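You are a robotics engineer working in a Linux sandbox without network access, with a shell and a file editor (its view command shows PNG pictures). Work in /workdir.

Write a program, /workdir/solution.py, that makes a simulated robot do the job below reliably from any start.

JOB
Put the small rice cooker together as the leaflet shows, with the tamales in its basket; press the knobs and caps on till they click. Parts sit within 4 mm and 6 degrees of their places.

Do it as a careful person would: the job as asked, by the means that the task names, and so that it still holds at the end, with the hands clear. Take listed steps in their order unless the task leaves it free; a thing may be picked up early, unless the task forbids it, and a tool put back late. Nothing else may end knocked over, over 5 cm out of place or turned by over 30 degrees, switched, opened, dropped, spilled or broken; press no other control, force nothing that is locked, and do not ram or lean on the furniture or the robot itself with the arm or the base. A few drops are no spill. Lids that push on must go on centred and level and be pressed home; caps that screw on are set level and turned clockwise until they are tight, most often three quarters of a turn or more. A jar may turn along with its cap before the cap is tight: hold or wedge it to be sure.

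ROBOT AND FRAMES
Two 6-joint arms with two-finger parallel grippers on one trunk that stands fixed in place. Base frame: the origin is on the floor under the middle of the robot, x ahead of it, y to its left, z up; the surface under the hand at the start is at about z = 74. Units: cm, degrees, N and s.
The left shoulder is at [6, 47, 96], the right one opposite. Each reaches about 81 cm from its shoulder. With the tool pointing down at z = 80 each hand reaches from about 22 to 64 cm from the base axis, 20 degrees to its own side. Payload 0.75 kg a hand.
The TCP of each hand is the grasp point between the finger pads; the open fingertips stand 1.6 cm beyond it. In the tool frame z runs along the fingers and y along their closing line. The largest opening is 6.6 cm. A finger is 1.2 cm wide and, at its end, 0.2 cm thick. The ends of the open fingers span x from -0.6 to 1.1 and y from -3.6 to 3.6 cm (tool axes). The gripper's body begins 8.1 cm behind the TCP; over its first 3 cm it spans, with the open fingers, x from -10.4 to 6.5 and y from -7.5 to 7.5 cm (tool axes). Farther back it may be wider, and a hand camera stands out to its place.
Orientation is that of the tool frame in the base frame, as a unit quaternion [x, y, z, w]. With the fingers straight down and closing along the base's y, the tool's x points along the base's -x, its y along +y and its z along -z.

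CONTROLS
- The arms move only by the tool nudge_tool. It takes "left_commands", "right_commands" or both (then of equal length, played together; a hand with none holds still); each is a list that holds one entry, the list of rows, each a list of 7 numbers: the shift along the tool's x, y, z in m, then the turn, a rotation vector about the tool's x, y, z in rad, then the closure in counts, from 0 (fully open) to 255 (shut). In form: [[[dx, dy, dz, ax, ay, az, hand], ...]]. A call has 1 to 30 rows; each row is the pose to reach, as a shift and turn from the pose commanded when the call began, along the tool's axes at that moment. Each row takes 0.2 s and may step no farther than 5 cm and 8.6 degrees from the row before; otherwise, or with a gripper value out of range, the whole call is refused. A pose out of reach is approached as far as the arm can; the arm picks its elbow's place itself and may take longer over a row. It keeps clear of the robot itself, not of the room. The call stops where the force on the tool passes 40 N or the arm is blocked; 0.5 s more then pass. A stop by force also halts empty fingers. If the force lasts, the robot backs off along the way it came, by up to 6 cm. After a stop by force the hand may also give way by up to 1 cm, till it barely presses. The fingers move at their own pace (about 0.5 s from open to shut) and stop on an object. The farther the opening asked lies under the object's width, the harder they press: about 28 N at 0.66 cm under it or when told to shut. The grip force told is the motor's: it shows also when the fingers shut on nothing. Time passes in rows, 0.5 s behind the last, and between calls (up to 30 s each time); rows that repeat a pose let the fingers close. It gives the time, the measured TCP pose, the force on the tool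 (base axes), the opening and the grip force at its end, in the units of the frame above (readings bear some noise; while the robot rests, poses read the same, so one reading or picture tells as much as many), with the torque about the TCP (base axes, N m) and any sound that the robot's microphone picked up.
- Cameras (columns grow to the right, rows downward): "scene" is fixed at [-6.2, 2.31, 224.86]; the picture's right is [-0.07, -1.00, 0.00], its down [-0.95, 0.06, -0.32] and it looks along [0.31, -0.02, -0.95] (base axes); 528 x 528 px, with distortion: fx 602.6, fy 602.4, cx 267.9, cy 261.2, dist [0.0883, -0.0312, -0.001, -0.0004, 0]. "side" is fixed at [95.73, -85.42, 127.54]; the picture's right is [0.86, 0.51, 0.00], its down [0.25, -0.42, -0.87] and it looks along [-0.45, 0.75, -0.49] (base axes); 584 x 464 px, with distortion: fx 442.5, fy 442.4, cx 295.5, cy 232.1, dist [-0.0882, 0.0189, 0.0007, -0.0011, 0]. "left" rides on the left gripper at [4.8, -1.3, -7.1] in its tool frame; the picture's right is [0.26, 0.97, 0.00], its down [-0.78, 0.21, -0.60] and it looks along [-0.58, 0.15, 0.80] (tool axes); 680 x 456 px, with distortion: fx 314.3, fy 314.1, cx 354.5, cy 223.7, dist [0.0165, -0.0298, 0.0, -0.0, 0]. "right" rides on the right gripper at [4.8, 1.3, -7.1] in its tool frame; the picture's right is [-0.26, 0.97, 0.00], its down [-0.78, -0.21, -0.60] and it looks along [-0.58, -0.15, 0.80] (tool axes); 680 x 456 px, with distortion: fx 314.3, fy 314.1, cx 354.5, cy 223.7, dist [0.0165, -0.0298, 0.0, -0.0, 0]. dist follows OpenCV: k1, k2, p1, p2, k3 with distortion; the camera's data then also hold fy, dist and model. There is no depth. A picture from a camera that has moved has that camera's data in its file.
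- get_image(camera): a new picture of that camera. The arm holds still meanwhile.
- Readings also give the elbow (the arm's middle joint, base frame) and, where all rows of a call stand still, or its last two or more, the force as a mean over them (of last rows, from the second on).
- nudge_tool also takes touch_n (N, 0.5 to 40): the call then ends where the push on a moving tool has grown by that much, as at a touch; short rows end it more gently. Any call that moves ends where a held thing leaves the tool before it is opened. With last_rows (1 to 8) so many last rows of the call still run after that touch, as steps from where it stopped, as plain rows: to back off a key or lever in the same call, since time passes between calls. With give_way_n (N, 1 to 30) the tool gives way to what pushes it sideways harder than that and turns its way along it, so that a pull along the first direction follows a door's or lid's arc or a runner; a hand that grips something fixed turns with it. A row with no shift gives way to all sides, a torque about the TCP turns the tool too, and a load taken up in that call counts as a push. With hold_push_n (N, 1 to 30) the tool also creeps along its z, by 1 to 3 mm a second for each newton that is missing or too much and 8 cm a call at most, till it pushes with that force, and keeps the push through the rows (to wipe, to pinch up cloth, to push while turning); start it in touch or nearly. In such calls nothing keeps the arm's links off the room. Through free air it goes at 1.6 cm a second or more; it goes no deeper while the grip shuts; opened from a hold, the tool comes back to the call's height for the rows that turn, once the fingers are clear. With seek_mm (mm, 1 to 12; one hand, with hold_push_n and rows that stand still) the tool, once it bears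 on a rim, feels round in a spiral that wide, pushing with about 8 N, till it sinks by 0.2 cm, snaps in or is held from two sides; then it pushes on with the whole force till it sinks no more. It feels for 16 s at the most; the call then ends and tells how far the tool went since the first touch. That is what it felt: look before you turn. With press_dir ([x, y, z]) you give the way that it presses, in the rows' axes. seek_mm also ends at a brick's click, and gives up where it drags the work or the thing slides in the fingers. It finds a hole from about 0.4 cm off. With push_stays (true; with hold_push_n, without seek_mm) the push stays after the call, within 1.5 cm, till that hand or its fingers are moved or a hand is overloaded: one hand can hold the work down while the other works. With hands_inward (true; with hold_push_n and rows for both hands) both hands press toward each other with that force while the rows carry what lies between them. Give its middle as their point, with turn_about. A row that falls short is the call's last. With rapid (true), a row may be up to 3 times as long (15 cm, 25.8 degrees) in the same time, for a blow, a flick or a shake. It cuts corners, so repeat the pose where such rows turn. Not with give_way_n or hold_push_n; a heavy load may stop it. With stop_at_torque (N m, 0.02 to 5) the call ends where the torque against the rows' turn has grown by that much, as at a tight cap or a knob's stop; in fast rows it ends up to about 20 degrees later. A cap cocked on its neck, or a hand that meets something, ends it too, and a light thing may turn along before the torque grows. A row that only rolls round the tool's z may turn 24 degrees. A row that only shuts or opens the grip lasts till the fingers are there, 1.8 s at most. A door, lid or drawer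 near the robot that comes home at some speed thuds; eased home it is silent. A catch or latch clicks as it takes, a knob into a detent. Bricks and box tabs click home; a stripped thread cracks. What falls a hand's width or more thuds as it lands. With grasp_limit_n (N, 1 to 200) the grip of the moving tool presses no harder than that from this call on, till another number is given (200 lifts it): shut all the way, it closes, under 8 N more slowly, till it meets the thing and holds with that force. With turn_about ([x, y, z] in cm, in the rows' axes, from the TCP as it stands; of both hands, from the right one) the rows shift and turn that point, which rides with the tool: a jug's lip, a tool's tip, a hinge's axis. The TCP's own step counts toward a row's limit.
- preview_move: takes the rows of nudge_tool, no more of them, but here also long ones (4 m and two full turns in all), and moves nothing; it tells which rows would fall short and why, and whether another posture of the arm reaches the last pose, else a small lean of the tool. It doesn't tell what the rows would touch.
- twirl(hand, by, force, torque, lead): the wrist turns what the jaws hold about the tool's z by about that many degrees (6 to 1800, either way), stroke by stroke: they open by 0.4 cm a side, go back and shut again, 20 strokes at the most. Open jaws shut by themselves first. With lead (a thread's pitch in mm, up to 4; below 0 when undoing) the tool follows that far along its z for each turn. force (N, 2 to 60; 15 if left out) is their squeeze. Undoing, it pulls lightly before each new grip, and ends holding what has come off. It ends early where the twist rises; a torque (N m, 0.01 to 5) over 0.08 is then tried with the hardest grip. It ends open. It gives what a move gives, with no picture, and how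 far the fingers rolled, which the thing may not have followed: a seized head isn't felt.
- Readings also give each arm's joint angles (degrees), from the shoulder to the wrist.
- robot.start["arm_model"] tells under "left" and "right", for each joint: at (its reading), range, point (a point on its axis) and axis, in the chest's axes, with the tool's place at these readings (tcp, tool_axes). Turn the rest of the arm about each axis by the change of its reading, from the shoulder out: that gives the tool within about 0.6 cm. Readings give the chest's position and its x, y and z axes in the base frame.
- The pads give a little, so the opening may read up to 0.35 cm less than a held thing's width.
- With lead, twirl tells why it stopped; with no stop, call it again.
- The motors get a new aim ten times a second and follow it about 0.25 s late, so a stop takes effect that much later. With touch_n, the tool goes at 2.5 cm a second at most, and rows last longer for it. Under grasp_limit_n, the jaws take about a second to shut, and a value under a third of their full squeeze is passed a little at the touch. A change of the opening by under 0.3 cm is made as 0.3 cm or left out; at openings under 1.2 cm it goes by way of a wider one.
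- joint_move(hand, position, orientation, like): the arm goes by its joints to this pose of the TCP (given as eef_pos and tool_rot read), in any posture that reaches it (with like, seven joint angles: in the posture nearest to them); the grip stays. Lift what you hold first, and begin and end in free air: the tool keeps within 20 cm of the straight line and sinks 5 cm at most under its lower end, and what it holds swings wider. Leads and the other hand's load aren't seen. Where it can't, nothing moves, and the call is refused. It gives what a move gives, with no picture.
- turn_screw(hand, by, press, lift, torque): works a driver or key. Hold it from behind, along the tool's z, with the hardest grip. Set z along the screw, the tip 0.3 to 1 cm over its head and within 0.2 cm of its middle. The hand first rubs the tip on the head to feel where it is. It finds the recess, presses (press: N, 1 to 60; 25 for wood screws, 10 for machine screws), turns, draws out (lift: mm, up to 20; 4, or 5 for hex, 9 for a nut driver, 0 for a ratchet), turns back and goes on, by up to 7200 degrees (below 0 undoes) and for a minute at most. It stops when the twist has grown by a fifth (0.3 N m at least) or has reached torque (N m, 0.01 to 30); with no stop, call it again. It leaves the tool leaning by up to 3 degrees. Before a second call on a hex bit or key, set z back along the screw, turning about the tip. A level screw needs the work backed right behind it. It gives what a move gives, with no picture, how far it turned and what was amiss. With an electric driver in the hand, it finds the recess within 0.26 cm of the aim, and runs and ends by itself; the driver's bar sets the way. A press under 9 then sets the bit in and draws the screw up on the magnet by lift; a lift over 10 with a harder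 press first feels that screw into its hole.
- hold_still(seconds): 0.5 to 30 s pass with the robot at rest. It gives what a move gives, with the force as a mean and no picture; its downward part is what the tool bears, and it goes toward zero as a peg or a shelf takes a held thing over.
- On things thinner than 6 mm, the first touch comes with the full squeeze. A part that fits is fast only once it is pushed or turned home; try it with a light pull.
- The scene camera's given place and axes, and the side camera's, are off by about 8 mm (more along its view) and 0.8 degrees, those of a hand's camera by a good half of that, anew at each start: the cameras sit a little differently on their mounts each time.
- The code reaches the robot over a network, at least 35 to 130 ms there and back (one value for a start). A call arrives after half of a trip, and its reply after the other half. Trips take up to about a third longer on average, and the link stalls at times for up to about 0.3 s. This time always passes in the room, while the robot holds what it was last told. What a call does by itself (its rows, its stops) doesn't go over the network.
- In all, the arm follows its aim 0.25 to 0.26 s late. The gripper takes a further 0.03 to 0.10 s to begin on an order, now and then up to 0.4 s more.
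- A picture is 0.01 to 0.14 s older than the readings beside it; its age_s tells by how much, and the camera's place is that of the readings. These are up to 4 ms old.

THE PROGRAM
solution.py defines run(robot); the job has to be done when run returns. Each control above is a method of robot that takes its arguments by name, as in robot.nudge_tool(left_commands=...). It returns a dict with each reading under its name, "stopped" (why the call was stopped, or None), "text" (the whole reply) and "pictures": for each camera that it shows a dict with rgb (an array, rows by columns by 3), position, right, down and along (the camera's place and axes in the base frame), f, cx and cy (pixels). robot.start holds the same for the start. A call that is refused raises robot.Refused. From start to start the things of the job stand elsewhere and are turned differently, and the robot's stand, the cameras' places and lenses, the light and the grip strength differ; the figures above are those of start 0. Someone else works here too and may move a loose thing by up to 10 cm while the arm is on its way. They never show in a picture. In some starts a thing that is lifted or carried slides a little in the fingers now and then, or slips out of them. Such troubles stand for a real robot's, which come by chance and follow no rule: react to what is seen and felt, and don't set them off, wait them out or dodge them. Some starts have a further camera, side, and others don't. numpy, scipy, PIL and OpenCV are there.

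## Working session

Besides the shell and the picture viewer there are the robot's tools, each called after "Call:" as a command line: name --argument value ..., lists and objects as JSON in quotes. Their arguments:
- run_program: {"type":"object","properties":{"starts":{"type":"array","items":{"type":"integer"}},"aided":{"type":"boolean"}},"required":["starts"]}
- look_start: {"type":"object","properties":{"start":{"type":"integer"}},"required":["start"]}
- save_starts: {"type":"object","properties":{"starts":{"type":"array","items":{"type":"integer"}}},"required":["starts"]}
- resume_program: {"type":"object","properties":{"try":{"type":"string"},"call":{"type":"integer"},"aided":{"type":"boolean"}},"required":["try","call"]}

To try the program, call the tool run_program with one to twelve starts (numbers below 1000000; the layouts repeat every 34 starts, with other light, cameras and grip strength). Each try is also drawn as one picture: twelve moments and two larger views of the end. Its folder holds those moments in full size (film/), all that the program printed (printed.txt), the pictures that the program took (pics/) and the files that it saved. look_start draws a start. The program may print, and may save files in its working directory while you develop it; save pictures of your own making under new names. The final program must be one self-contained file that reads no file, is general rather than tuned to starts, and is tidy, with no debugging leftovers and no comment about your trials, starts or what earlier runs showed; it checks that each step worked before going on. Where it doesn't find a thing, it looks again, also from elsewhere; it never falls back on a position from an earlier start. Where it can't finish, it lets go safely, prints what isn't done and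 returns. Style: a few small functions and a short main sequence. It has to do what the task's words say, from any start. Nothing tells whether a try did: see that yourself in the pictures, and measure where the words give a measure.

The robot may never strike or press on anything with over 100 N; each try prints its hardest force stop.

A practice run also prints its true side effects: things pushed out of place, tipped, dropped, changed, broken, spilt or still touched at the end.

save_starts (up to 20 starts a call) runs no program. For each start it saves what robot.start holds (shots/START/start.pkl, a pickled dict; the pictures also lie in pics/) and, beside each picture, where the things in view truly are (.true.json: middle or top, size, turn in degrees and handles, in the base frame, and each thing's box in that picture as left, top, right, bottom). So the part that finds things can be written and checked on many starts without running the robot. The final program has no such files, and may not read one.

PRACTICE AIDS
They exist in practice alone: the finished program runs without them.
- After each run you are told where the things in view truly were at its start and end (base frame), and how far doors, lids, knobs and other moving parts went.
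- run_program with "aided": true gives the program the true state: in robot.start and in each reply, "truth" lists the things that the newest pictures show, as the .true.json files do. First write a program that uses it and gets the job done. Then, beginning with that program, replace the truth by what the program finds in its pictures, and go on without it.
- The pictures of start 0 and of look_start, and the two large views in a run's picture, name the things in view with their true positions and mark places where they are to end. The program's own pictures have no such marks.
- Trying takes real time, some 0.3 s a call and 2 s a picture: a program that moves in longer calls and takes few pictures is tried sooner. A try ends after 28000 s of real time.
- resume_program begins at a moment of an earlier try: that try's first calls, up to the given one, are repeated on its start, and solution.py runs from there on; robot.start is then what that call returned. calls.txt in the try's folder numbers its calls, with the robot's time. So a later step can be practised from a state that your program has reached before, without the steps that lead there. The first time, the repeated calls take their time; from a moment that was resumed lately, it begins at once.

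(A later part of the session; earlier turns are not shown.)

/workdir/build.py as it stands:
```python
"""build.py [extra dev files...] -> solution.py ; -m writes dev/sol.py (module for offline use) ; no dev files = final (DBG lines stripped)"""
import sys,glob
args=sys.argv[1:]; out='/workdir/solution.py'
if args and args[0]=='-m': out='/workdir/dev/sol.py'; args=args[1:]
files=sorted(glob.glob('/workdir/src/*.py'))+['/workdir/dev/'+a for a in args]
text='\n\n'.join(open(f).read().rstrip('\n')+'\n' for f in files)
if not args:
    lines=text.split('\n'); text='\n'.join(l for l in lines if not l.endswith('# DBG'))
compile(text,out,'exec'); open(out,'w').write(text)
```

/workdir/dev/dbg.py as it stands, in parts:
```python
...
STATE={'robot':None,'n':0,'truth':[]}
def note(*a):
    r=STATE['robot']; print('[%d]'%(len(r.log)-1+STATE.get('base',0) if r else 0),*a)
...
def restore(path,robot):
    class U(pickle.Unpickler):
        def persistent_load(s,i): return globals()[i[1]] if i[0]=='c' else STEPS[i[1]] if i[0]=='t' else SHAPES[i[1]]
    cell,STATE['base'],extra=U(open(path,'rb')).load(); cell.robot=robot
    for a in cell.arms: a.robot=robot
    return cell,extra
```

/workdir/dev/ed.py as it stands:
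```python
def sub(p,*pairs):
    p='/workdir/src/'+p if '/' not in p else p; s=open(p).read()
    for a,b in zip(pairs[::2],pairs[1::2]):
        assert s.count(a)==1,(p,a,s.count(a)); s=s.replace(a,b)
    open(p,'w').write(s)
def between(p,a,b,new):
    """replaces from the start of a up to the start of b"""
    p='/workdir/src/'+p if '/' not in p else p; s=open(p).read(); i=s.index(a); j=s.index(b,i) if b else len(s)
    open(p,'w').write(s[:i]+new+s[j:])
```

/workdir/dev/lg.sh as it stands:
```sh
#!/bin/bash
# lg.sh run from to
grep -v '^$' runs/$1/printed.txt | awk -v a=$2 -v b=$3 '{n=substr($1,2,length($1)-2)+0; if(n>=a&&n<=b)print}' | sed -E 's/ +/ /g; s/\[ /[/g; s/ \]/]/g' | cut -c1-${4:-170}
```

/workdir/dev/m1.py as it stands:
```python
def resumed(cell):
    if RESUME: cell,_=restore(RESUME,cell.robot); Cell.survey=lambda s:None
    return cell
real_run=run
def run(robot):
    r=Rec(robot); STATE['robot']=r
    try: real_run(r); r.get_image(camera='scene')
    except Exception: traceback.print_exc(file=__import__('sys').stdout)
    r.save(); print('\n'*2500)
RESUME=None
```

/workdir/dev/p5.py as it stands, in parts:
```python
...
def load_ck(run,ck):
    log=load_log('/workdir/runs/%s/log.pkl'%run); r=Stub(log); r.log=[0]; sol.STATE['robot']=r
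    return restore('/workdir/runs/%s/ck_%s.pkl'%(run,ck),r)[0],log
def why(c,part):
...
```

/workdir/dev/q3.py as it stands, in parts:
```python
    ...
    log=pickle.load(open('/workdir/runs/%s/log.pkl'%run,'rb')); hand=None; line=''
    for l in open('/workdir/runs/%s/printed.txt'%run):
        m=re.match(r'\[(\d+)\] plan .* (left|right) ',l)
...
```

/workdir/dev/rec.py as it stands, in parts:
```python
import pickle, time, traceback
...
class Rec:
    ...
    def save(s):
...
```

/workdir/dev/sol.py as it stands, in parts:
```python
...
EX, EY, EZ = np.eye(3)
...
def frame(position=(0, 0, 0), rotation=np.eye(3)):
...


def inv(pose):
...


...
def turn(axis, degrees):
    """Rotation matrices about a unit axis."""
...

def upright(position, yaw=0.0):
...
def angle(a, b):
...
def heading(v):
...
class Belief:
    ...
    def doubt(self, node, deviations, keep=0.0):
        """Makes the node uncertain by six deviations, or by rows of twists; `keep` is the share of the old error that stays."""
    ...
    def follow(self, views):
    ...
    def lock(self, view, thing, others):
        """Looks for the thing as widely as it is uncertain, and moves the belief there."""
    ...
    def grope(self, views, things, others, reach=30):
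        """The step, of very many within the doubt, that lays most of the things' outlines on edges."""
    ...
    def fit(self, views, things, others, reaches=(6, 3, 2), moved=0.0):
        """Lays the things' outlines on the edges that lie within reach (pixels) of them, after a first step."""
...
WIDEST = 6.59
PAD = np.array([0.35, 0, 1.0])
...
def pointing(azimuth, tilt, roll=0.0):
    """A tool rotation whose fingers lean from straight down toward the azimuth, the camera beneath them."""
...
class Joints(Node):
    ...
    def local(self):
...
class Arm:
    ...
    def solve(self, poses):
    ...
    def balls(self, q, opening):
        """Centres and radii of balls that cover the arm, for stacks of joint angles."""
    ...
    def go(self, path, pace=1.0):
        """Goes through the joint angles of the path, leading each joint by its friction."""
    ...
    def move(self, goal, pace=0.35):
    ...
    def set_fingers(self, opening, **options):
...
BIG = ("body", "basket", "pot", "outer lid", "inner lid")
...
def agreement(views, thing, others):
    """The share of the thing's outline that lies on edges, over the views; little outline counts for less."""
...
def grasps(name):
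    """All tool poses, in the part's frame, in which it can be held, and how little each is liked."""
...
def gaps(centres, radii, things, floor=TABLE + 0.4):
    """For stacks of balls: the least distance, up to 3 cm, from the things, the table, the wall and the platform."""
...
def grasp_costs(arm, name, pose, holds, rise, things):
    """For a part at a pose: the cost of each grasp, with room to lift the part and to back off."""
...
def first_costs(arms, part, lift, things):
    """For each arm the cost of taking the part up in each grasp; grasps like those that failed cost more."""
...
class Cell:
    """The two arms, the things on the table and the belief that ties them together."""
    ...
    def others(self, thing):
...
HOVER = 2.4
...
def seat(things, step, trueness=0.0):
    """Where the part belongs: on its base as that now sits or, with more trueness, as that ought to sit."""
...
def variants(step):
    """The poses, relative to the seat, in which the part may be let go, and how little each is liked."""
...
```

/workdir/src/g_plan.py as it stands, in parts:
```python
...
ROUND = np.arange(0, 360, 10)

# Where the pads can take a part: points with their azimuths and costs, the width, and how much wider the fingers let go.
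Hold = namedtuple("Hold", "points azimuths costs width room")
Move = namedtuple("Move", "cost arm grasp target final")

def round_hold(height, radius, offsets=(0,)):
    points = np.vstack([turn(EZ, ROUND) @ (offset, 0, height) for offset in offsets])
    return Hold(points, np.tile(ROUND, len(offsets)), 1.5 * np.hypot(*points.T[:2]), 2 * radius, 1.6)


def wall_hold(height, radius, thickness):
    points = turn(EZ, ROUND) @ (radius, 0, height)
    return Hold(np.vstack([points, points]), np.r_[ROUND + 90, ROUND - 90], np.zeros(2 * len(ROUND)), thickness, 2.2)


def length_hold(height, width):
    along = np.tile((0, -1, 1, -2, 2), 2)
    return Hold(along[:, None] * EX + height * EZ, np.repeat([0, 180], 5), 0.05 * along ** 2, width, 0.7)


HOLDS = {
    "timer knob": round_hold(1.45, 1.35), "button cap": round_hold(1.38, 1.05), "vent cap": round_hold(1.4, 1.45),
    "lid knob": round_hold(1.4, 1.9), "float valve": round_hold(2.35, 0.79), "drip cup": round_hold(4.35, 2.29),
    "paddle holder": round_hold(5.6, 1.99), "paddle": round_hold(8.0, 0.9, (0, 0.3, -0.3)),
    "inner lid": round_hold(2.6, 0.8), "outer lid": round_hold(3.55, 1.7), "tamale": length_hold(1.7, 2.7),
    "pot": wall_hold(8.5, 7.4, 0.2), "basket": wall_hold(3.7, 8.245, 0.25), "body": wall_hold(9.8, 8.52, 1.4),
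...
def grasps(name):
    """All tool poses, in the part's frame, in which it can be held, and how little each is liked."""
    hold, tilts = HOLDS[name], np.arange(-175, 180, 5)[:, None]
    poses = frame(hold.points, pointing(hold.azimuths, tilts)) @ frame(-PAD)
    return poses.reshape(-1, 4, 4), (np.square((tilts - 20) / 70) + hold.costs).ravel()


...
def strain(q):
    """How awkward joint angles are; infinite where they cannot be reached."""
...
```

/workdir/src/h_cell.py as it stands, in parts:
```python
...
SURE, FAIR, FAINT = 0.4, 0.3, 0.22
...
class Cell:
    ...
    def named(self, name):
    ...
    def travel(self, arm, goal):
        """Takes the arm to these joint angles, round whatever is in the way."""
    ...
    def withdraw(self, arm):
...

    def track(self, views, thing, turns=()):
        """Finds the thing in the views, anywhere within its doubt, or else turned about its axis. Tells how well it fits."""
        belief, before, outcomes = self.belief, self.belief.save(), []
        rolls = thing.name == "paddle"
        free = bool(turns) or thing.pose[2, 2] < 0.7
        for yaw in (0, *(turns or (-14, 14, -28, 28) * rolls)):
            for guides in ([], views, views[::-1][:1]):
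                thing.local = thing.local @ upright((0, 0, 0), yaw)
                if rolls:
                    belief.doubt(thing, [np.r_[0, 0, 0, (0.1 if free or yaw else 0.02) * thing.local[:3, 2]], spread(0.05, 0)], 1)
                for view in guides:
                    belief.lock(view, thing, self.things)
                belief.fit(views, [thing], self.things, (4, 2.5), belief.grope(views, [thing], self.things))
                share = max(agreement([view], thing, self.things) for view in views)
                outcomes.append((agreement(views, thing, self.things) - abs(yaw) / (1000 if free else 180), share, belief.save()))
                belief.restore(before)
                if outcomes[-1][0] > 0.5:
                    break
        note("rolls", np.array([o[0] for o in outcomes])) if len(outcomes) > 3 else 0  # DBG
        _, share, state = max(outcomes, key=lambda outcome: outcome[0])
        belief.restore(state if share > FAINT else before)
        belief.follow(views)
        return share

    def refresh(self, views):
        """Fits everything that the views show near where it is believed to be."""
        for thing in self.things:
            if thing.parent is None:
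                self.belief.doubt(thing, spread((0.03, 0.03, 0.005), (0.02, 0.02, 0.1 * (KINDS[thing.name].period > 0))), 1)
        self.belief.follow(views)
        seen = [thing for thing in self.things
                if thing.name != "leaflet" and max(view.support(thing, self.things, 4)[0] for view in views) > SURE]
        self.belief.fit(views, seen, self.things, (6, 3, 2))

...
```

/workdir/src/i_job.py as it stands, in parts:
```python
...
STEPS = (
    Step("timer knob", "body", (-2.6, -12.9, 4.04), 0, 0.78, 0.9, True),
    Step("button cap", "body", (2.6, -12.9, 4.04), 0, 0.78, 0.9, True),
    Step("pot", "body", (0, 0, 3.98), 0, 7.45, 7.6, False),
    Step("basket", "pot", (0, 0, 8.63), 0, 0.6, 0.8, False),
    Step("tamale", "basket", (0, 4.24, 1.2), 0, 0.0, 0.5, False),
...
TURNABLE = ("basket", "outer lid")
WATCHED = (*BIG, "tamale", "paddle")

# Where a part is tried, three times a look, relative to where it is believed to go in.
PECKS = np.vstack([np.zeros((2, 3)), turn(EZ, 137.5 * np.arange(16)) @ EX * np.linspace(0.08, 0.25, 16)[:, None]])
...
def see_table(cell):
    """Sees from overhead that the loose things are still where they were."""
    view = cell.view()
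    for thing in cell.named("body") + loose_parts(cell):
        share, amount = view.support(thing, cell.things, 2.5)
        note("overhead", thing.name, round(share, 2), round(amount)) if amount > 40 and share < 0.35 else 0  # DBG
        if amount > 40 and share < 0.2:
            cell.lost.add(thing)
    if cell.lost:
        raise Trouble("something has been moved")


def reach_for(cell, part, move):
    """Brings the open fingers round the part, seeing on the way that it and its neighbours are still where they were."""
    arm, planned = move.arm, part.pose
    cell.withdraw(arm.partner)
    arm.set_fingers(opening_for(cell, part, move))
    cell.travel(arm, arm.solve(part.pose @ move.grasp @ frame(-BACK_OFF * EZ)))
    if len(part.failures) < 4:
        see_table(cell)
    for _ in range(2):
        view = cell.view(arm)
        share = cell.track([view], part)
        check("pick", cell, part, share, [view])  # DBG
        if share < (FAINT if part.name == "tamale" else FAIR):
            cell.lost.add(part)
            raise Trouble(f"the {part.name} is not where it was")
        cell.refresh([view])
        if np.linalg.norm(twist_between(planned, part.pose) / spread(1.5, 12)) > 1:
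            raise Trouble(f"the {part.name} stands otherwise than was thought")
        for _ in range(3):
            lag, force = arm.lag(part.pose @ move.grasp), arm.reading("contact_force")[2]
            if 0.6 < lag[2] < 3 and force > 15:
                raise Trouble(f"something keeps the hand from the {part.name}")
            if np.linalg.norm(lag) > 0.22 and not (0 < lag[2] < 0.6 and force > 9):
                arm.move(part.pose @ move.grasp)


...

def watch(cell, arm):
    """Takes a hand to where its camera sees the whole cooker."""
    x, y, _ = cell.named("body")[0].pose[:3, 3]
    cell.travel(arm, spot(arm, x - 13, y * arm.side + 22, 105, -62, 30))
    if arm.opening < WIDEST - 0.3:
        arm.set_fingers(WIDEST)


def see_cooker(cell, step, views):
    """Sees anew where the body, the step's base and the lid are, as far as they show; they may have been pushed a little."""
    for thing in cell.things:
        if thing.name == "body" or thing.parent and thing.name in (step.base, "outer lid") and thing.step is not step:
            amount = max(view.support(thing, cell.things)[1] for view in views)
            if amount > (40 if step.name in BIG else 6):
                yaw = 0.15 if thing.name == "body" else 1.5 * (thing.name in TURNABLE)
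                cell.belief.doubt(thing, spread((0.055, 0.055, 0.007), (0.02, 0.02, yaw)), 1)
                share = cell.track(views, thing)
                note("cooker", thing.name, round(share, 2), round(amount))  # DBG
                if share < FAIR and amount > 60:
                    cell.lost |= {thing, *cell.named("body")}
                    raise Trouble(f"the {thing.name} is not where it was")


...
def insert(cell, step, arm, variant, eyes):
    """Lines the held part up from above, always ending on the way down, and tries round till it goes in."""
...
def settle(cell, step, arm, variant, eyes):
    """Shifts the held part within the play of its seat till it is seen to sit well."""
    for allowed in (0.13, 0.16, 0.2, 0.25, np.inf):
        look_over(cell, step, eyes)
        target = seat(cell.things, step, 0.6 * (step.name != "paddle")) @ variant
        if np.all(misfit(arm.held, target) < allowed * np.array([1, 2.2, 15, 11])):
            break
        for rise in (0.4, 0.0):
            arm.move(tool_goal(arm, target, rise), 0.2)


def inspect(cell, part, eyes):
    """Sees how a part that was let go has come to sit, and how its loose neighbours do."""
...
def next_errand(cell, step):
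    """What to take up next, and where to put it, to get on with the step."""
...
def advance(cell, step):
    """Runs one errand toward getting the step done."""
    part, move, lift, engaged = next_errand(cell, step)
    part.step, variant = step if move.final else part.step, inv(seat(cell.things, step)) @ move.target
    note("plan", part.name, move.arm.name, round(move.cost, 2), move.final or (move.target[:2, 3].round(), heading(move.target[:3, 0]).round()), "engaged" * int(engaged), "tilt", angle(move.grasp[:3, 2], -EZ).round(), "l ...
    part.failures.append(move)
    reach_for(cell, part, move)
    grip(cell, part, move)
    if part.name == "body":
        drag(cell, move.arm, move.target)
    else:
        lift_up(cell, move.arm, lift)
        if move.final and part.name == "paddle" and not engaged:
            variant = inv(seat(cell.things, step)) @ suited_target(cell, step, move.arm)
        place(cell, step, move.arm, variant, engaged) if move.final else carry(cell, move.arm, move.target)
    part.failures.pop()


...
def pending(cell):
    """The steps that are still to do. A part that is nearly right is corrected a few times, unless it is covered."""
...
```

```bash
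cd /workdir/dev; cp -r ../src ../src_019; cat > /tmp/e1.py <<'EOF'
import sys; sys.path.insert(0,'/workdir/dev')
from ed import *
between('h_cell.py','    def track(self','    def refresh','''    def track(self, views, thing, turns=()):
        """Finds the thing in the views, anywhere within its doubt, or else turned about its axis. Tells how well it fits."""
        belief, before, outcomes = self.belief, self.belief.save(), []
        for yaw in (0, *turns):
            for guides in ([], views, views[::-1][:1]):
                thing.local = thing.local @ upright((0, 0, 0), yaw)
                if turns:
                    belief.doubt(thing, [np.r_[0, 0, 0, 0.1 * thing.local[:3, 2]]], 1)
                for view in guides:
                    belief.lock(view, thing, self.things)
                belief.fit(views, [thing], self.things, (4, 2.5), belief.grope(views, [thing], self.things))
                share = max(agreement([view], thing, self.things) for view in views)
                outcomes.append((agreement(views, thing, self.things) - abs(yaw) / 1000, share, belief.save()))
                belief.restore(before)
                if outcomes[-1][0] > 0.5:
                    break
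        note("rolls", np.array([o[0] for o in outcomes])) if len(outcomes) > 3 else 0  # DBG
        _, share, state = max(outcomes, key=lambda outcome: outcome[0])
        belief.restore(state if share > FAINT else before)
        belief.follow(views)
        return share

''')
sub('i_job.py','''        share = cell.track([view], part)
''','''        share = cell.track([view], part, ROLLS * (part.name == "paddle" and part.parent is None and bool(part.pose[2, 2] < 0.7)))
''',
'''WATCHED = (*BIG, "tamale", "paddle")
''','''WATCHED = (*BIG, "tamale", "paddle")
ROLLS = (-14, 14, -28, 28)
''',
'''        share = cell.track(views, thing)
        _, above''','''        share = cell.track(views, thing, ROLLS * (thing.name == "paddle"))
        _, above''',
'''        watch(cell, arm)
    inspect(cell, part, eyes)
''','''        watch(cell, arm)
    inspect(cell, part, [watch_blade(cell, part)] if step.name == "paddle" else eyes)
''',
'''def see_cooker(cell, step, views):''','''def watch_blade(cell, paddle):
    """Takes a hand to where its camera sees the seated paddle's blade aslant, which shows best how it is turned."""
    away = cell.named("body")[0].pose[:3, :3] @ turn(EZ, -107) @ EX
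    pose = frame((*(paddle.pose[:3, 3] + 15 * away)[:2], 105), pointing(heading(-away), 25))
    arm = min(cell.arms, key=lambda arm: strain(arm.solve(pose)))
    for hand in (arm.partner, arm):
        cell.withdraw(hand)
    arm.set_fingers(WIDEST)
    cell.travel(arm, arm.solve(pose))
    return arm


def see_cooker(cell, step, views):''',
'''        note("overhead", thing.name, round(share, 2), round(amount)) if amount > 40 and share < 0.35 else 0  # DBG
        if amount > 40 and share < 0.2:''','''        note("overhead", thing.name, round(share, 2), round(amount)) if amount > 110 and share < 0.45 else 0  # DBG
        if amount > 110 and share < 0.3:''',
'''    """Sees from overhead that the loose things are still where they were."""''','''    """Sees from overhead that the big loose things are still where they were."""''',
'for allowed in (0.13, 0.16, 0.2, 0.25, np.inf):','for allowed in (0.12, 0.13, 0.14, 0.16, 0.18, 0.2, 0.25, np.inf):')
sub('g_plan.py','''# Where the pads can take a part: points with their azimuths and costs, the width, and how much wider the fingers let go.
Hold = namedtuple("Hold", "points azimuths costs width room")''','''# Where the pads can take a part: upright poses with their costs, the width, and how much wider the fingers let go.
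Hold = namedtuple("Hold", "poses costs width room")''')
between('g_plan.py','def round_hold','HOLDS = {','''def round_hold(height, radius, offsets=(0,)):
    poses = np.vstack([upright((0, 0, height), ROUND) @ frame(offset * EX) for offset in offsets])
    return Hold(poses, 1.5 * np.repeat(np.abs(offsets), len(ROUND)), 2 * radius, 1.6)


def wall_hold(height, radius, thickness):
    poses = np.vstack([upright((0, 0, height), ROUND) @ upright(radius * EX, side) for side in (90, -90)])
    return Hold(poses, np.zeros(len(poses)), thickness, 2.2)


def length_hold(height, middle, width):
    along, lean, yaw = np.array(list(itertools.product(range(-2, 3), range(-14, 15, 7), (0, 180)))).T
    poses = frame(middle * EZ, turn(EX, lean)) @ upright(along[:, None] * EX + (height - middle) * EZ, yaw)
    return Hold(poses, 0.05 * along ** 2 + np.abs(lean) / 20, width, 0.7)


''')
sub('g_plan.py','length_hold(1.7, 2.7)','length_hold(1.7, 1.14, 2.7)','poses = frame(hold.points, pointing(hold.azimuths, tilts)) @ frame(-PAD)','poses = hold.poses @ frame(rotation=pointing(0, tilts)) @ frame(-PAD)')
sub('i_job.py','''move.grasp[0, 3].round(1))  # DBG''','''move.grasp[0, 3].round(1), "roll", np.degrees(np.arcsin(move.grasp[2, 1])).round())  # DBG''')
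EOF
python /tmp/e1.py && cd .. && python build.py -m rec.py dbg.py && cd dev && cat off.py p1.py | head -60 && OMP_NUM_THREADS=1 python - <<'EOF'
from p5 import *
import time
for ck in (170,205,247):
    c,log=load_ck('019_start27',ck)
    for t in c.things: t.placings=0 if t.name=='tamale' else t.placings
    t0=time.time()
    try:
        st=pending(c)[0]; e=next_errand(c,st); m=e.move
        print(ck,STEPS.index(st),m.arm.name,m.cost,m.final,e.engaged,'tilt',angle(m.grasp[:3,2],-EZ),'roll',np.degrees(np.arcsin(m.grasp[2,1])),'lean',angle(m.target[:3,2],EZ),time.time()-t0)
    except Trouble as e: print(ck,e,time.time()-t0)
EOF
```

```text
"""offline helpers"""
from sol import *
from mont import mont
import glob,sys
NAMES={'small cooker body':'body','small inner pot':'pot','steamer basket':'basket','rice paddle':'paddle'}
def truth_things(tr):
    out=[]
    for t in tr:
        n=NAMES.get(t['name'],t['name']); R=turn(EZ,t['yaw']); p=np.array(t['centre'])-EZ*t['size'][2]/2
        if t['tilt']==0: p[2]=t['foot_top_z'][0]
        if n=='body': p=p+R@[.15,2.7,0]
        th=Thing(n,frame(p,R)); th.tilt=t['tilt']; th.raw=t; out.append(th)
    return out
def all_truth(log):
    T={}
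    for n,k,o,t in log:
        for x in o.get('truth') or []:
            if not any(y['name']==x['name'] and np.linalg.norm(np.subtract(x['centre'],y['centre']))<1 for y in T.values()): T[len(T)]=x
    return truth_things(T.values())
def draw(view,things,others=None,s=1):
    im=view.rgb[:,:,::-1].copy(); im[view.free==0]=im[view.free==0]//2+np.uint8([40,0,0])
    im=cv2.resize(im,None,fx=s,fy=s,interpolation=cv2.INTER_CUBIC)
    for t in things:
        _,px,n,w=view.outline(t,things if others is None else others)
        for p,ww in zip(px,w): cv2.circle(im,tuple(np.int32(((p+.5)*s-.5)*16)),10*s+4,(255,0,255) if ww==1 else (0,255,255),-1,cv2.LINE_AA,4)
    return im
class Stub:
    def __init__(s,log): s.start=log[0][2]
def shots(log,tags=('tour',)):
    out=[]
    for n,k,o,t in log:
        if n=='nudge_tool': last=o
        if n=='get_image' and t in tags:
            h=k['camera']; s=1 if h=='left' else -1
            q=joint_angles(inv(frame((6,47*s,96)))@frame(last[h+'_eef_pos'],Rotation.from_quat(last[h+'_tool_rot']).as_matrix()))
            out.append((h,q,last[h+'_opening'],o['pictures'][h]))
    return out
class Replay:
    def __init__(s,log): s.start=log[0][2]; s.all=log; s.i=0; s.log=log[:1]
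    def __getattr__(s,name):
        def f(**k):
            s.i+=1; assert s.all[s.i][0]==name,(s.i,name); s.log=s.all[:s.i+1]; return s.all[s.i][2]
        return f
def pictures(log):
    """index, hand, q, opening, picture, truth"""
    out=[]
    for i,(n,k,o,t) in enumerate(log):
        if n!='get_image': last=o
        elif k['camera']!='scene':
            h=k['camera']; s=1 if h=='left' else -1
            qs={g:joint_angles(inv(frame(np.add(log[0][2]['chest position'],(6,47*(1 if g=='left' else -1),0))))@frame(last[g+'_eef_pos'],Rotation.from_quat(last[g+'_tool_rot']).as_matrix())) for g in('left','right')}
            out.append((i,h,qs,last,o['pictures'][h],o.get('truth')))
    return out
def refcell(run):
    log=load_log('/workdir/runs/%s/log.pkl'%run); ref=Cell(Stub(log))
    for a,(o,b,c) in zip(ref.arms,pickle.load(open('/workdir/runs/%s/ref.pkl'%run,'rb'))):
        a.joints.offsets,a.base.local,a.camera.local=o,b,c
        for n in (a.joints,a.base,a.camera): ref.belief.doubt(n,np.ones(6)*1e-4)
    return ref,{p[0]:p for p in pictures(log)}
def refview(ref,p):
170 4 left 4.136843976944793 True False tilt 40.000000000000014 roll 0.0 lean 14.017614531026545 5.995218515396118
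205 4 left 7.7746346688811 True True tilt 32.82810848110774 roll 14.0 lean 0.0863968606909347 1.0478515625
247 4 left 7.391412860510995 True True tilt 32.82810848110774 roll 14.0 lean 0.17099998633343566 0.9807422161102295
```

```bash
cd /workdir/dev; OMP_NUM_THREADS=1 python - <<'EOF'
from p5 import *
import time
c,log=load_ck('019_start27',170)
st=STEPS[4]; G,dis=grasps('tamale'); roll=np.degrees(np.arcsin(G[:,2,1])).round(); tilt=angle(G[:,:3,2],-EZ)
print(c.named('body')[0].pose[:3,3],heading(c.named('body')[0].pose[:3,0]))
part=c.named('tamale')[0]
for a in c.arms:
  for v,x in variants(st):
    if v[2,3]>0.4 or v[0,0]<0: continue
    T=seat(c.things,st)@v
    k=grasp_costs(a,'tamale',T,G,st.clear+HOVER,c.others(part))
    s=strain(a.solve(T@G))
    out=[]
    for r in (-14,-7,0,7,14):
        m=roll==r; i=np.flatnonzero(m)[np.argmin((k+dis)[m])]
        out.append('%5.1f(%.1f s%.1f t%d)'%(k[i]+dis[i]+x,k[i],s[i],tilt[i]) if np.isfinite(k[i]) else '      -       ')
    print(a.name,'%4.0f'%np.degrees(np.arcsin(v[2,1])),*out)
for p in c.named('tamale'):
    f=first_costs(c.arms,p,2,c.others(p))
    print([[round(x[roll==r].min(),1) for r in (-14,-7,0,7,14)] for x in f])
EOF
```

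```text
[55.51  3.17 73.84] -89.75643272232111
left  -21       -              -              -              -              -       
left  -14       -              -              -              -              -       
left   -7       -              -              -              -              -       
left    0   5.4(3.9 s0.3 t37)       -              -              -          4.3(3.3 s0.2 t32)
left    7   4.9(3.1 s0.1 t28)   4.2(2.5 s0.1 t35)       -          3.6(2.4 s0.1 t40)   4.4(2.9 s0.0 t32)
left   14   5.8(3.4 s0.0 t28)   5.6(3.4 s0.1 t21)   3.0(1.6 s0.0 t40)   5.4(3.8 s0.0 t30)   5.2(3.2 s0.0 t32)
left   21   7.5(4.9 s0.4 t41)   4.6(2.2 s0.0 t45)   5.2(3.3 s0.1 t24)   5.2(2.3 s0.1 t40)   9.0(6.2 s0.4 t14)
right  -21       -              -              -              -              -       
right  -14       -              -              -              -              -       
right   -7       -              -              -              -              -       
right    0       -              -              -              -              -       
right    7   6.6(5.1 s0.5 t46)       -              -              -              -       
right   14   5.9(3.6 s0.1 t37)   6.7(4.9 s0.4 t45)       -          9.1(6.7 s1.0 t40)   6.4(3.7 s0.2 t32)
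right   21       -              -          6.2(4.2 s0.4 t45)       -              -       
[[np.float64(2.4), np.float64(1.5), np.float64(1.0), np.float64(1.5), np.float64(2.4)], [np.float64(inf), np.float64(inf), np.float64(inf), np.float64(inf), np.float64(inf)]]
[[np.float64(2.4), np.float64(1.5), np.float64(0.9), np.float64(1.5), np.float64(2.4)], [np.float64(inf), np.float64(inf), np.float64(inf), np.float64(inf), np.float64(inf)]]
[[np.float64(2.5), np.float64(1.5), np.float64(0.9), np.float64(1.5), np.float64(2.4)], [np.float64(2.5), np.float64(2.0), np.float64(1.2), np.float64(2.2), np.float64(2.5)]]
```

```bash
cd /workdir; sed -i "s#^RESUME=.*#RESUME='/workdir/runs/019_start27/ck_205.pkl'#" dev/m1.py; python build.py rec.py dbg.py m1.py
```

```text
(no output)
```

Call:
resume_program --try "019_start27" --call 205 --aided true

```text
start 27: the program ran to its end; ended at 312 s after 0 calls; force stops 0; side effects: none; picture: runs/020_start27/film.png
truly, at the start (base frame, cm): small cooker body middle [52.4, 3.1, 79.7], turned -90.0 degrees; small inner pot middle [60.4, 27.0, 79.1], turned -90.0 degrees; steamer basket middle [59.5, -19.2, 76.9], turned -175.0 degrees; tamale middle [36.6, 25.1, 75.5], turned 136.0 degrees; tamale middle [43.2, 23.5, 75.5], turned -90.0 degrees; tamale middle [34.9, 9.3, 75.1], turned 115.0 degrees; inner lid middle [47.4, -46.1, 76.9], turned 32.0 degrees; outer lid middle [45.0, 40.4, 76.4], turned -90.0 degrees; float valve middle [67.2, 44.6, 75.7], turned 94.0 degrees; drip cup middle [41.6, -23.4, 76.8], turned 6.0 degrees; paddle holder middle [45.5, -14.7, 77.4], turned 95.0 degrees; rice paddle middle [58.3, -51.8, 74.9], turned -19.0 degrees; lid knob middle [63.6, 55.8, 75.1], turned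 117.0 degrees; vent cap middle [74.3, -43.2, 74.8], turned -169.0 degrees; timer knob middle [35.2, -15.4, 75.2], turned 146.0 degrees; button cap middle [65.1, 37.4, 75.2], turned 89.0 degrees
truly, at the end (base frame, cm): small cooker body middle [52.4, 3.1, 79.7], turned -90.0 degrees; small inner pot middle [55.1, 3.1, 82.7], turned -179.0 degrees; steamer basket middle [55.2, 3.0, 89.1], turned 91.0 degrees; tamale middle [36.6, 25.1, 75.5], turned 136.0 degrees; tamale middle [59.0, 3.2, 89.0], turned -88.0 degrees; tamale middle [34.9, 9.3, 75.1], turned 115.0 degrees; inner lid middle [47.4, -46.1, 76.9], turned 32.0 degrees; outer lid middle [45.0, 40.4, 76.4], turned -90.0 degrees; float valve middle [67.2, 44.6, 75.7], turned 94.0 degrees; drip cup middle [41.6, -23.4, 76.8], turned 6.0 degrees; paddle holder middle [45.5, -14.7, 77.4], turned 95.0 degrees; rice paddle middle [58.3, -51.8, 74.9], turned -19.0 degrees; lid knob middle [63.6, 55.8, 75.1], turned 117.0 degrees; vent cap middle [74.3, -43.2, 74.8], turned -169.0 degrees; timer knob middle [42.2, 5.5, 78.9], turned 56.0 degrees; button cap middle [42.2, 0.3, 78.8], turned 132.0 degrees
```

```bash
cd /workdir; grep -v '^$' runs/020_start27/printed.txt | head -30
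```

```text
Traceback (most recent call last):
  File "solution.py", line 2151, in run
    try: real_run(r); r.get_image(camera='scene')
         ~~~~~~~~^^^
  File "solution.py", line 2055, in run
    cell = Cell(robot)
  File "solution.py", line 1160, in __init__
    self.arms = [Arm(robot, self.belief, name) for name in ("left", "right")]
                 ~~~^^^^^^^^^^^^^^^^^^^^^^^^^^
  File "solution.py", line 668, in __init__
    mount = inv(self.read_pose()) @ camera_pose(robot.start["pictures"][name])
                                                ~~~~~~~~~~~~~~~~~~~~~~~^^^^^^
KeyError: 'left'
```

```bash
cd /workdir; python - <<'EOF'
import sys; sys.path.insert(0,'/workdir/dev')
from ed import *
sub('/workdir/dev/dbg.py',"    r=Rec(robot); STATE['robot']=r\n","    r=Rec(robot); STATE['robot']=r\n    if RESUME: Cell.__init__=lambda s,robot:setattr(s,'robot',robot)\n")
EOF
python build.py rec.py dbg.py m1.py
```

```text
Traceback (most recent call last):
  File "<stdin>", line 3, in <module>
  File "/workdir/dev/ed.py", line 4, in sub
    assert s.count(a)==1,(p,a,s.count(a)); s=s.replace(a,b)
           ^^^^^^^^^^^^^
AssertionError: ('/workdir/dev/dbg.py', "    r=Rec(robot); STATE['robot']=r\n", 0)
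```

Call:
resume_program --try "019_start27" --call 205 --aided true

```text
start 27: the program ran to its end; ended at 312 s after 0 calls; force stops 0; side effects: none; picture: runs/021_start27/film.png
truly, at the start (base frame, cm): small cooker body middle [52.4, 3.1, 79.7], turned -90.0 degrees; small inner pot middle [60.4, 27.0, 79.1], turned -90.0 degrees; steamer basket middle [59.5, -19.2, 76.9], turned -175.0 degrees; tamale middle [36.6, 25.1, 75.5], turned 136.0 degrees; tamale middle [43.2, 23.5, 75.5], turned -90.0 degrees; tamale middle [34.9, 9.3, 75.1], turned 115.0 degrees; inner lid middle [47.4, -46.1, 76.9], turned 32.0 degrees; outer lid middle [45.0, 40.4, 76.4], turned -90.0 degrees; float valve middle [67.2, 44.6, 75.7], turned 94.0 degrees; drip cup middle [41.6, -23.4, 76.8], turned 6.0 degrees; paddle holder middle [45.5, -14.7, 77.4], turned 95.0 degrees; rice paddle middle [58.3, -51.8, 74.9], turned -19.0 degrees; lid knob middle [63.6, 55.8, 75.1], turned 117.0 degrees; vent cap middle [74.3, -43.2, 74.8], turned -169.0 degrees; timer knob middle [35.2, -15.4, 75.2], turned 146.0 degrees; button cap middle [65.1, 37.4, 75.2], turned 89.0 degrees
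truly, at the end (base frame, cm): small cooker body middle [52.4, 3.1, 79.7], turned -90.0 degrees; small inner pot middle [55.1, 3.1, 82.7], turned -179.0 degrees; steamer basket middle [55.2, 3.0, 89.1], turned 91.0 degrees; tamale middle [36.6, 25.1, 75.5], turned 136.0 degrees; tamale middle [59.0, 3.2, 89.0], turned -88.0 degrees; tamale middle [34.9, 9.3, 75.1], turned 115.0 degrees; inner lid middle [47.4, -46.1, 76.9], turned 32.0 degrees; outer lid middle [45.0, 40.4, 76.4], turned -90.0 degrees; float valve middle [67.2, 44.6, 75.7], turned 94.0 degrees; drip cup middle [41.6, -23.4, 76.8], turned 6.0 degrees; paddle holder middle [45.5, -14.7, 77.4], turned 95.0 degrees; rice paddle middle [58.3, -51.8, 74.9], turned -19.0 degrees; lid knob middle [63.6, 55.8, 75.1], turned 117.0 degrees; vent cap middle [74.3, -43.2, 74.8], turned -169.0 degrees; timer knob middle [42.2, 5.5, 78.9], turned 56.0 degrees; button cap middle [42.2, 0.3, 78.8], turned 132.0 degrees
```

```bash
cd /workdir; python - <<'EOF'
import sys; sys.path.insert(0,'/workdir/dev')
from ed import *
sub('/workdir/dev/m1.py',"    r=Rec(robot); STATE['robot']=r\n","    r=Rec(robot); STATE['robot']=r\n    if RESUME: Cell.__init__=lambda s,robot:setattr(s,'robot',robot)\n")
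EOF
cat dev/m1.py; python build.py rec.py dbg.py m1.py
```

```text
def resumed(cell):
    if RESUME: cell,_=restore(RESUME,cell.robot); Cell.survey=lambda s:None
    return cell
real_run=run
def run(robot):
    r=Rec(robot); STATE['robot']=r
    if RESUME: Cell.__init__=lambda s,robot:setattr(s,'robot',robot)
    try: real_run(r); r.get_image(camera='scene')
    except Exception: traceback.print_exc(file=__import__('sys').stdout)
    r.save(); print('\n'*2500)
RESUME='/workdir/runs/019_start27/ck_205.pkl'
```

Call:
resume_program --try "019_start27" --call 205 --aided true

```text
start 27: the program ran to its end; ended at 969 s after 426 calls; force stops 0; side effects: none; picture: runs/022_start27/film.png
truly, at the start (base frame, cm): small cooker body middle [52.4, 3.1, 79.7], turned -90.0 degrees; small inner pot middle [60.4, 27.0, 79.1], turned -90.0 degrees; steamer basket middle [59.5, -19.2, 76.9], turned -175.0 degrees; tamale middle [36.6, 25.1, 75.5], turned 136.0 degrees; tamale middle [43.2, 23.5, 75.5], turned -90.0 degrees; tamale middle [34.9, 9.3, 75.1], turned 115.0 degrees; inner lid middle [47.4, -46.1, 76.9], turned 32.0 degrees; outer lid middle [45.0, 40.4, 76.4], turned -90.0 degrees; float valve middle [67.2, 44.6, 75.7], turned 94.0 degrees; drip cup middle [41.6, -23.4, 76.8], turned 6.0 degrees; paddle holder middle [45.5, -14.7, 77.4], turned 95.0 degrees; rice paddle middle [58.3, -51.8, 74.9], turned -19.0 degrees; lid knob middle [63.6, 55.8, 75.1], turned 117.0 degrees; vent cap middle [74.3, -43.2, 74.8], turned -169.0 degrees; timer knob middle [35.2, -15.4, 75.2], turned 146.0 degrees; button cap middle [65.1, 37.4, 75.2], turned 89.0 degrees
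truly, at the end (base frame, cm): small cooker body middle [52.4, 3.1, 79.7], turned -90.0 degrees; small inner pot middle [55.2, 3.1, 82.7], turned -179.0 degrees; steamer basket middle [55.1, 3.0, 89.1], turned 89.0 degrees; tamale middle [55.0, 3.1, 89.0], turned 90.0 degrees; tamale middle [59.3, 3.0, 89.0], turned -89.0 degrees; tamale middle [50.9, 2.9, 89.0], turned 91.0 degrees; inner lid middle [55.0, 3.0, 93.5], turned 152.0 degrees; outer lid middle [55.0, 3.1, 93.1], turned -87.0 degrees; float valve middle [54.6, 8.6, 93.6], turned 86.0 degrees; drip cup middle [46.7, 12.3, 81.6], turned -77.0 degrees; paddle holder middle [46.8, -6.4, 80.9], turned 1.0 degrees; rice paddle middle [46.9, -6.4, 86.9], turned 138.0 degrees; lid knob middle [55.0, 3.0, 96.2], turned 28.0 degrees; vent cap middle [55.3, -2.4, 94.4], turned -155.0 degrees; timer knob middle [42.2, 5.5, 78.9], turned 56.0 degrees; button cap middle [42.2, 0.3, 78.8], turned 132.0 degrees
```

```bash
cd /workdir; dev/lg.sh 022_start27 205 300 190 | grep -v cooker; echo; dev/lg.sh 022_start27 560 700 190 | grep -A60 "plan paddle [lr]" | grep -v cooker
```

```text
[205] checkpoint 205 t=312
[205] plan tamale left 7.77 True engaged tilt 33.0 lean 0.0 0.0 2.2 roll 14.0
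[210] pick tamale 0.66/0.34 | err [0.09 0. -0.2] T0 dy0
[214] pick tamale 0.52/0.11 | err [0.27 -0.1 -0.2] T0 dy1
[215] grip 2.77 5.7 [-0.02 0.27 0.3] [-2.4, 1.3, -1.0]
[217] held tamale 0.69/0.14 | err [0.23 -0.05 -0.28] T7 dy0 hand [0.06 -0.02 0.18] [0.2 3.3 1.]
[220] held tamale 0.68/0.15 | err [0.26 0.02 -0.22] T8 dy-0 hand [0.05 -0.02 0.17] [-0.4 4.6 1.3]
[220] over tamale 0.00/0.15 off [-0.09 -0.23 0.21] t4.8 y1.9 | err [0.25 0.08 -0.19] T8 dy-0 z1.1 hand [0.05 -0.02 0.17] [-0.4 4.6 1.3]
[224] held tamale 0.66/0.16 | err [0.21 -0.06 -0.31] T6 dy-0 hand [0.01 -0.04 0.12] [-0.9 4.6 1.6]
[224] over tamale 0.00/0.16 off [0.03 -0.16 -0.08] t0.8 y0.9 | err [0.26 -0.05 -0.27] T6 dy-0 z1.1 hand [0.01 -0.04 0.12] [-0.9 4.6 1.6]
[228] held tamale 0.59/0.12 | err [0.11 0.04 -0.25] T10 dy0 hand [0.01 -0.04 -0.01] [-1.2 5.1 1.4]
[228] over tamale 0.00/0.12 off [0.14 0.02 -0.02] t0.4 y0.4 | err [0.18 0.04 -0.21] T10 dy0 z1.1 hand [0.01 -0.04 -0.01] [-1.2 5.1 1.4]
[232] placed tamale 0.65/0.27 off [0.02 0.12 -0.07] t0.6 y1.1 | err [0.11 0.05 -0.16] T0 dy0 z1.2
[232] final tamale 0.87 off [0.02 0.12 -0.04] t0.3 y1.2 | err [0.11 0.05 -0.13] T0 dy0 z1.2
[232] checkpoint 232 t=348
[232] plan tamale left 7.47 True engaged tilt 37.0 lean 0.0 0.0 1.3 roll 14.0
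[237] pick tamale 0.65/0.36 | err [0.05 0.06 -0.17] T0 dy0
[239] pick tamale 0.51/0.10 | err [0.05 0.06 -0.18] T0 dy0
[240] grip 2.85 4.5 [0.04 -0.12 -0.04] [-5.7, 3.7, 0.0]
[242] held tamale 0.60/0.11 | err [0.2 0.09 -0.13] T0 dy0 hand [-0.02 -0. 0.07] [0. -0. -0.2]
[245] held tamale 0.61/0.13 | err [0.13 0.06 -0.19] T0 dy1 hand [0. -0.01 0.02] [0.2 0.2 -0.6]
[245] over tamale 0.00/0.13 off [0.15 0.11 0.03] t1.0 y1.2 | err [0.2 0.05 -0.16] T0 dy1 z1.3 hand [0. -0.01 0.02] [0.2 0.2 -0.6]
[249] held tamale 0.58/0.16 | err [0.2 0.07 -0.19] T2 dy1 hand [-0.03 0. 0.11] [0.4 0. -0.5]
[249] over tamale 0.00/0.16 off [0.18 0.04 0.23] t0.3 y0.6 | err [0.25 0.06 -0.16] T2 dy1 z1.5 hand [-0.03 0. 0.11] [0.4 0. -0.5]
[253] held tamale 0.45/0.12 | err [0.1 -0.07 -0.12] T12 dy-0 hand [0.08 -0.02 0.18] [0.5 0.5 -0.3]
[253] over tamale 0.00/0.12 off [0.16 -0.29 0.1] t0.3 y0.3 | err [0.15 -0.07 -0.09] T12 dy-0 z1.1 hand [0.08 -0.02 0.18] [0.5 0.5 -0.3]
[257] held tamale 0.46/0.13 | err [0.11 0.01 -0.14] T12 dy0 hand [0.1 -0.02 0.18] [0.4 1.1 -0.2]
[257] over tamale 0.00/0.13 off [0.06 -0.01 0.08] t0.6 y0.3 | err [0.15 0.02 -0.11] T12 dy0 z1.1 hand [0.1 -0.02 0.18] [0.4 1.1 -0.2]
[261] placed tamale 0.73/0.26 off [-0.01 0.21 -0.06] t0.7 y0.6 | err [0.09 -0.05 -0.15] T0 dy-0 z1.2
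[261] final tamale 1.13 off [-0. 0.22 -0.04] t0.4 y0.6 | err [0.1 -0.05 -0.13] T0 dy-1 z1.2
[261] checkpoint 261 t=382
[261] plan tamale left 7.53 True engaged tilt 37.0 lean 0.0 0.1 1.3 roll 14.0
[266] pick tamale 0.75/0.35 | err [0.06 -0.03 -0.17] T0 dy-0
[268] pick tamale 0.57/0.08 | err [0.06 -0.03 -0.18] T0 dy-0
[269] grip 2.85 4.5 [0.06 -0.13 0.09] [-14.7, 9.0, 0.3]
[271] held tamale 0.52/0.12 | err [0.11 0.03 -0.21] T1 dy-0 hand [-0.04 0.01 0.08] [0.1 0.4 0.2]
[274] held tamale 0.51/0.12 | err [0.04 0.09 -0.19] T1 dy-0 hand [-0.02 0.02 0.06] [0.3 0.3 0.1]
[274] over tamale 0.00/0.12 off [0.11 0.34 -0.07] t0.5 y0.4 | err [0.1 0.08 -0.16] T1 dy-0 z1.2 hand [-0.02 0.02 0.06] [0.3 0.3 0.1]
[278] held tamale 0.52/0.12 | err [0.1 0.09 -0.14] T11 dy-1 hand [0.01 0.02 0.18] [0.3 1. 0.3]
[278] over tamale 0.00/0.12 off [0.19 -0.13 0.08] t0.7 y0.4 | err [0.16 0.08 -0.11] T11 dy-1 z1.1 hand [0.01 0.02 0.18] [0.3 1. 0.3]
[282] placed tamale 0.63/0.28 off [0.07 -0.02 -0.06] t0.5 y0.9 | err [0.07 0.01 -0.15] T0 dy-0 z1.2
[282] final tamale 0.52 off [0.08 -0.01 -0.04] t0.4 y0.9 | err [0.07 0.02 -0.13] T0 dy-0 z1.2
[282] checkpoint 282 t=406
[282] plan tamale left 4.5 True tilt 25.0 lean 0.0 0.0 -0.9 roll 0.0
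[288] pick tamale 0.64/0.41 | err [0.05 -0.13 -0.11] T0 dy-0
[291] pick tamale 0.61/0.04 | err [0.06 -0.1 -0.11] T0 dy-0
[292] grip 2.66 6.1 [0.1 0.21 -0.09] [3.7, -4.4, -0.6]
[294] held tamale 0.62/0.27 | err [0.06 0.02 -0.19] T1 dy-0 hand [-0.07 -0.01 0.04] [-0. -0.9 -0.2]
[300] held tamale 0.69/0.16 | err [0.11 -0.1 -0.21] T1 dy-0 hand [-0.07 -0.03 -0.01] [0.3 -0.9 0.]
[300] over tamale 0.00/0.16 off [0.05 -0.04 2.94] t0.2 y0.5 | err [0.18 -0.11 -0.17] T1 dy-0 z4.2 hand [-0.07 -0.03 -0.01] [0.3 -0.9 0.]

[595] plan paddle right 0.09 True engaged tilt 40.0 lean 0.0 0.0 0.4 roll 0.0
[601] pick paddle 0.61/0.41 | err [0.06 -0.03 -0.1] T0 dy1
[603] pick paddle 0.52/0.16 | err [0.06 -0.02 -0.11] T0 dy1
[604] grip 1.6 33.0 [0.24 0.16 -0.06] [-5.5, -10.4, 0.7]
[606] held paddle 0.49/0.19 | err [0. -0.11 -0.14] T0 dy1 hand [0.02 0. 0.05] [0.1 0.1 -0.1]
[609] held paddle 0.48/0.24 | err [0.03 0. -0.21] T0 dy0 hand [-0.05 -0. 0.1] [0.2 0.6 0.3]
[609] over paddle 0.00/0.24 off [-0.06 0.04 0.23] t0.5 y6.4 | err [-0.05 0.05 -0.27] T0 dy0 z0.9 hand [-0.05 -0. 0.1] [0.2 0.6 0.3]
[613] held paddle 0.49/0.23 | err [-0.03 0.05 -0.19] T1 dy-0 hand [-0.07 -0.01 0.13] [0.1 0.4 0.3]
[613] over paddle 0.00/0.23 off [0.11 0.11 0.06] t0.4 y0.1 | err [-0.01 0.09 -0.24] T1 dy-0 z0.7 hand [-0.07 -0.01 0.13] [0.1 0.4 0.3]
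[621] rolls [0.65 0.64 0.64 0.28 0.26 0.27 0.62]
[621] placed paddle 0.65/0.56 off [0.09 0.11 -0.02] t0.3 y0.4 | err [-0.04 -0. -0.12] T0 dy0 z0.5
[621] final paddle 0.29 off [0.09 0.1 -0.03] t0.2 y0.4 | err [-0.04 -0.01 -0.13] T0 dy0 z0.5
[621] checkpoint 621 t=953
```

```bash
cd /workdir/dev; cat > t1.py <<'EOF'
"""clearance against opening on release of tamales"""
from p5 import *
import re,os
for run in sorted(glob.glob('/workdir/runs/01[89]_start*')):
    run=os.path.basename(run); txt=open('/workdir/runs/%s/printed.txt'%run).read()
    for ck in re.findall(r'\[(\d+)\] plan tamale \w+ [\d.]+ True tilt',txt):
        if not os.path.exists('/workdir/runs/%s/ck_%s.pkl'%(run,ck)): continue
        r=type('R',(),{'log':[0]})(); sol.STATE['robot']=r
        c=restore('/workdir/runs/%s/ck_%s.pkl'%(run,ck),r)[0]
        try: st=pending(c)[0]; e=next_errand(c,st); m=e.move
        except Trouble as x: print(run,ck,x); continue
        if not m.final or e.part.name!='tamale': continue
        q=m.arm.solve(m.target@m.grasp)
        print(run,ck,STEPS.index(st),m.arm.name[0],'%.1f'%m.cost,'tilt %.0f roll %.0f lean %.0f drop %.2f'%(angle(m.grasp[:3,2],-EZ),np.degrees(np.arcsin(m.grasp[2,1])),angle(m.target[:3,2],EZ),(inv(seat(c.things,st))@m.target)[2,3]),
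          np.array([gaps(*m.arm.balls(q,2.7+o),c.others(e.part)) for o in (0.7,1.05,1.4,2)]).round(2),flush=True)
EOF
OMP_NUM_THREADS=1 timeout 560 python t1.py
```

```text
(no output)
```

```bash
cd /workdir/dev; grep "plan tamale" ../runs/019_start14/printed.txt; ls ../runs/019_start14 | head -80 | tr '\n' ' '
```

```text
[164] plan tamale left 3.96 True  tilt 40.0 lean 14.0 0.2 1.4
[203] plan tamale left 3.06 True  tilt 35.0 lean 7.0 0.1 0.3
[232] plan tamale left 8.27 (array([36., 19.]), np.float64(-90.0))  tilt 0.0 lean 0.0 -13.3 -0.3
[249] plan tamale left 4.56 True  tilt 35.0 lean 0.0 0.4 -0.3
[281] plan tamale right 4.64 True engaged tilt 25.0 lean 0.0 0.4 1.9
calls.txt ck_101.pkl ck_131.pkl ck_164.pkl ck_203.pkl ck_232.pkl ck_249.pkl ck_281.pkl ck_303.pkl ck_334.pkl ck_369.pkl ck_37.pkl ck_390.pkl ck_414.pkl ck_438.pkl ck_461.pkl ck_484.pkl ck_515.pkl ck_76.pkl d041_pick.jpg d043_pick.jpg d046_held.jpg d049_held.jpg d049_over.jpg d051_held.jpg d051_over.jpg d063_held.jpg d063_over.jpg d065_held.jpg d065_over.jpg d076_placed.jpg d082_pick.jpg d084_pick.jpg d087_held.jpg d091_held.jpg d091_over.jpg d093_held.jpg d093_over.jpg d101_placed.jpg d106_pick.jpg d108_pick.jpg d111_held.jpg d116_held.jpg d116_over.jpg d119_held.jpg d119_over.jpg d125_held.jpg d125_over.jpg d131_placed.jpg d136_pick.jpg d138_pick.jpg d141_held.jpg d146_held.jpg d146_over.jpg d149_held.jpg d149_over.jpg d154_held.jpg d154_over.jpg d158_held.jpg d158_over.jpg d164_placed.jpg d169_pick.jpg d171_pick.jpg d174_held.jpg d180_held.jpg d180_over.jpg d183_held.jpg d183_over.jpg d187_held.jpg d187_over.jpg d191_held.jpg d191_over.jpg d195_held.jpg d195_over.jpg d199_held.jpg d199_over.jpg d203_placed.jpg d209_pick.jpg d212_pick.jpg d215_held.jpg 
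```

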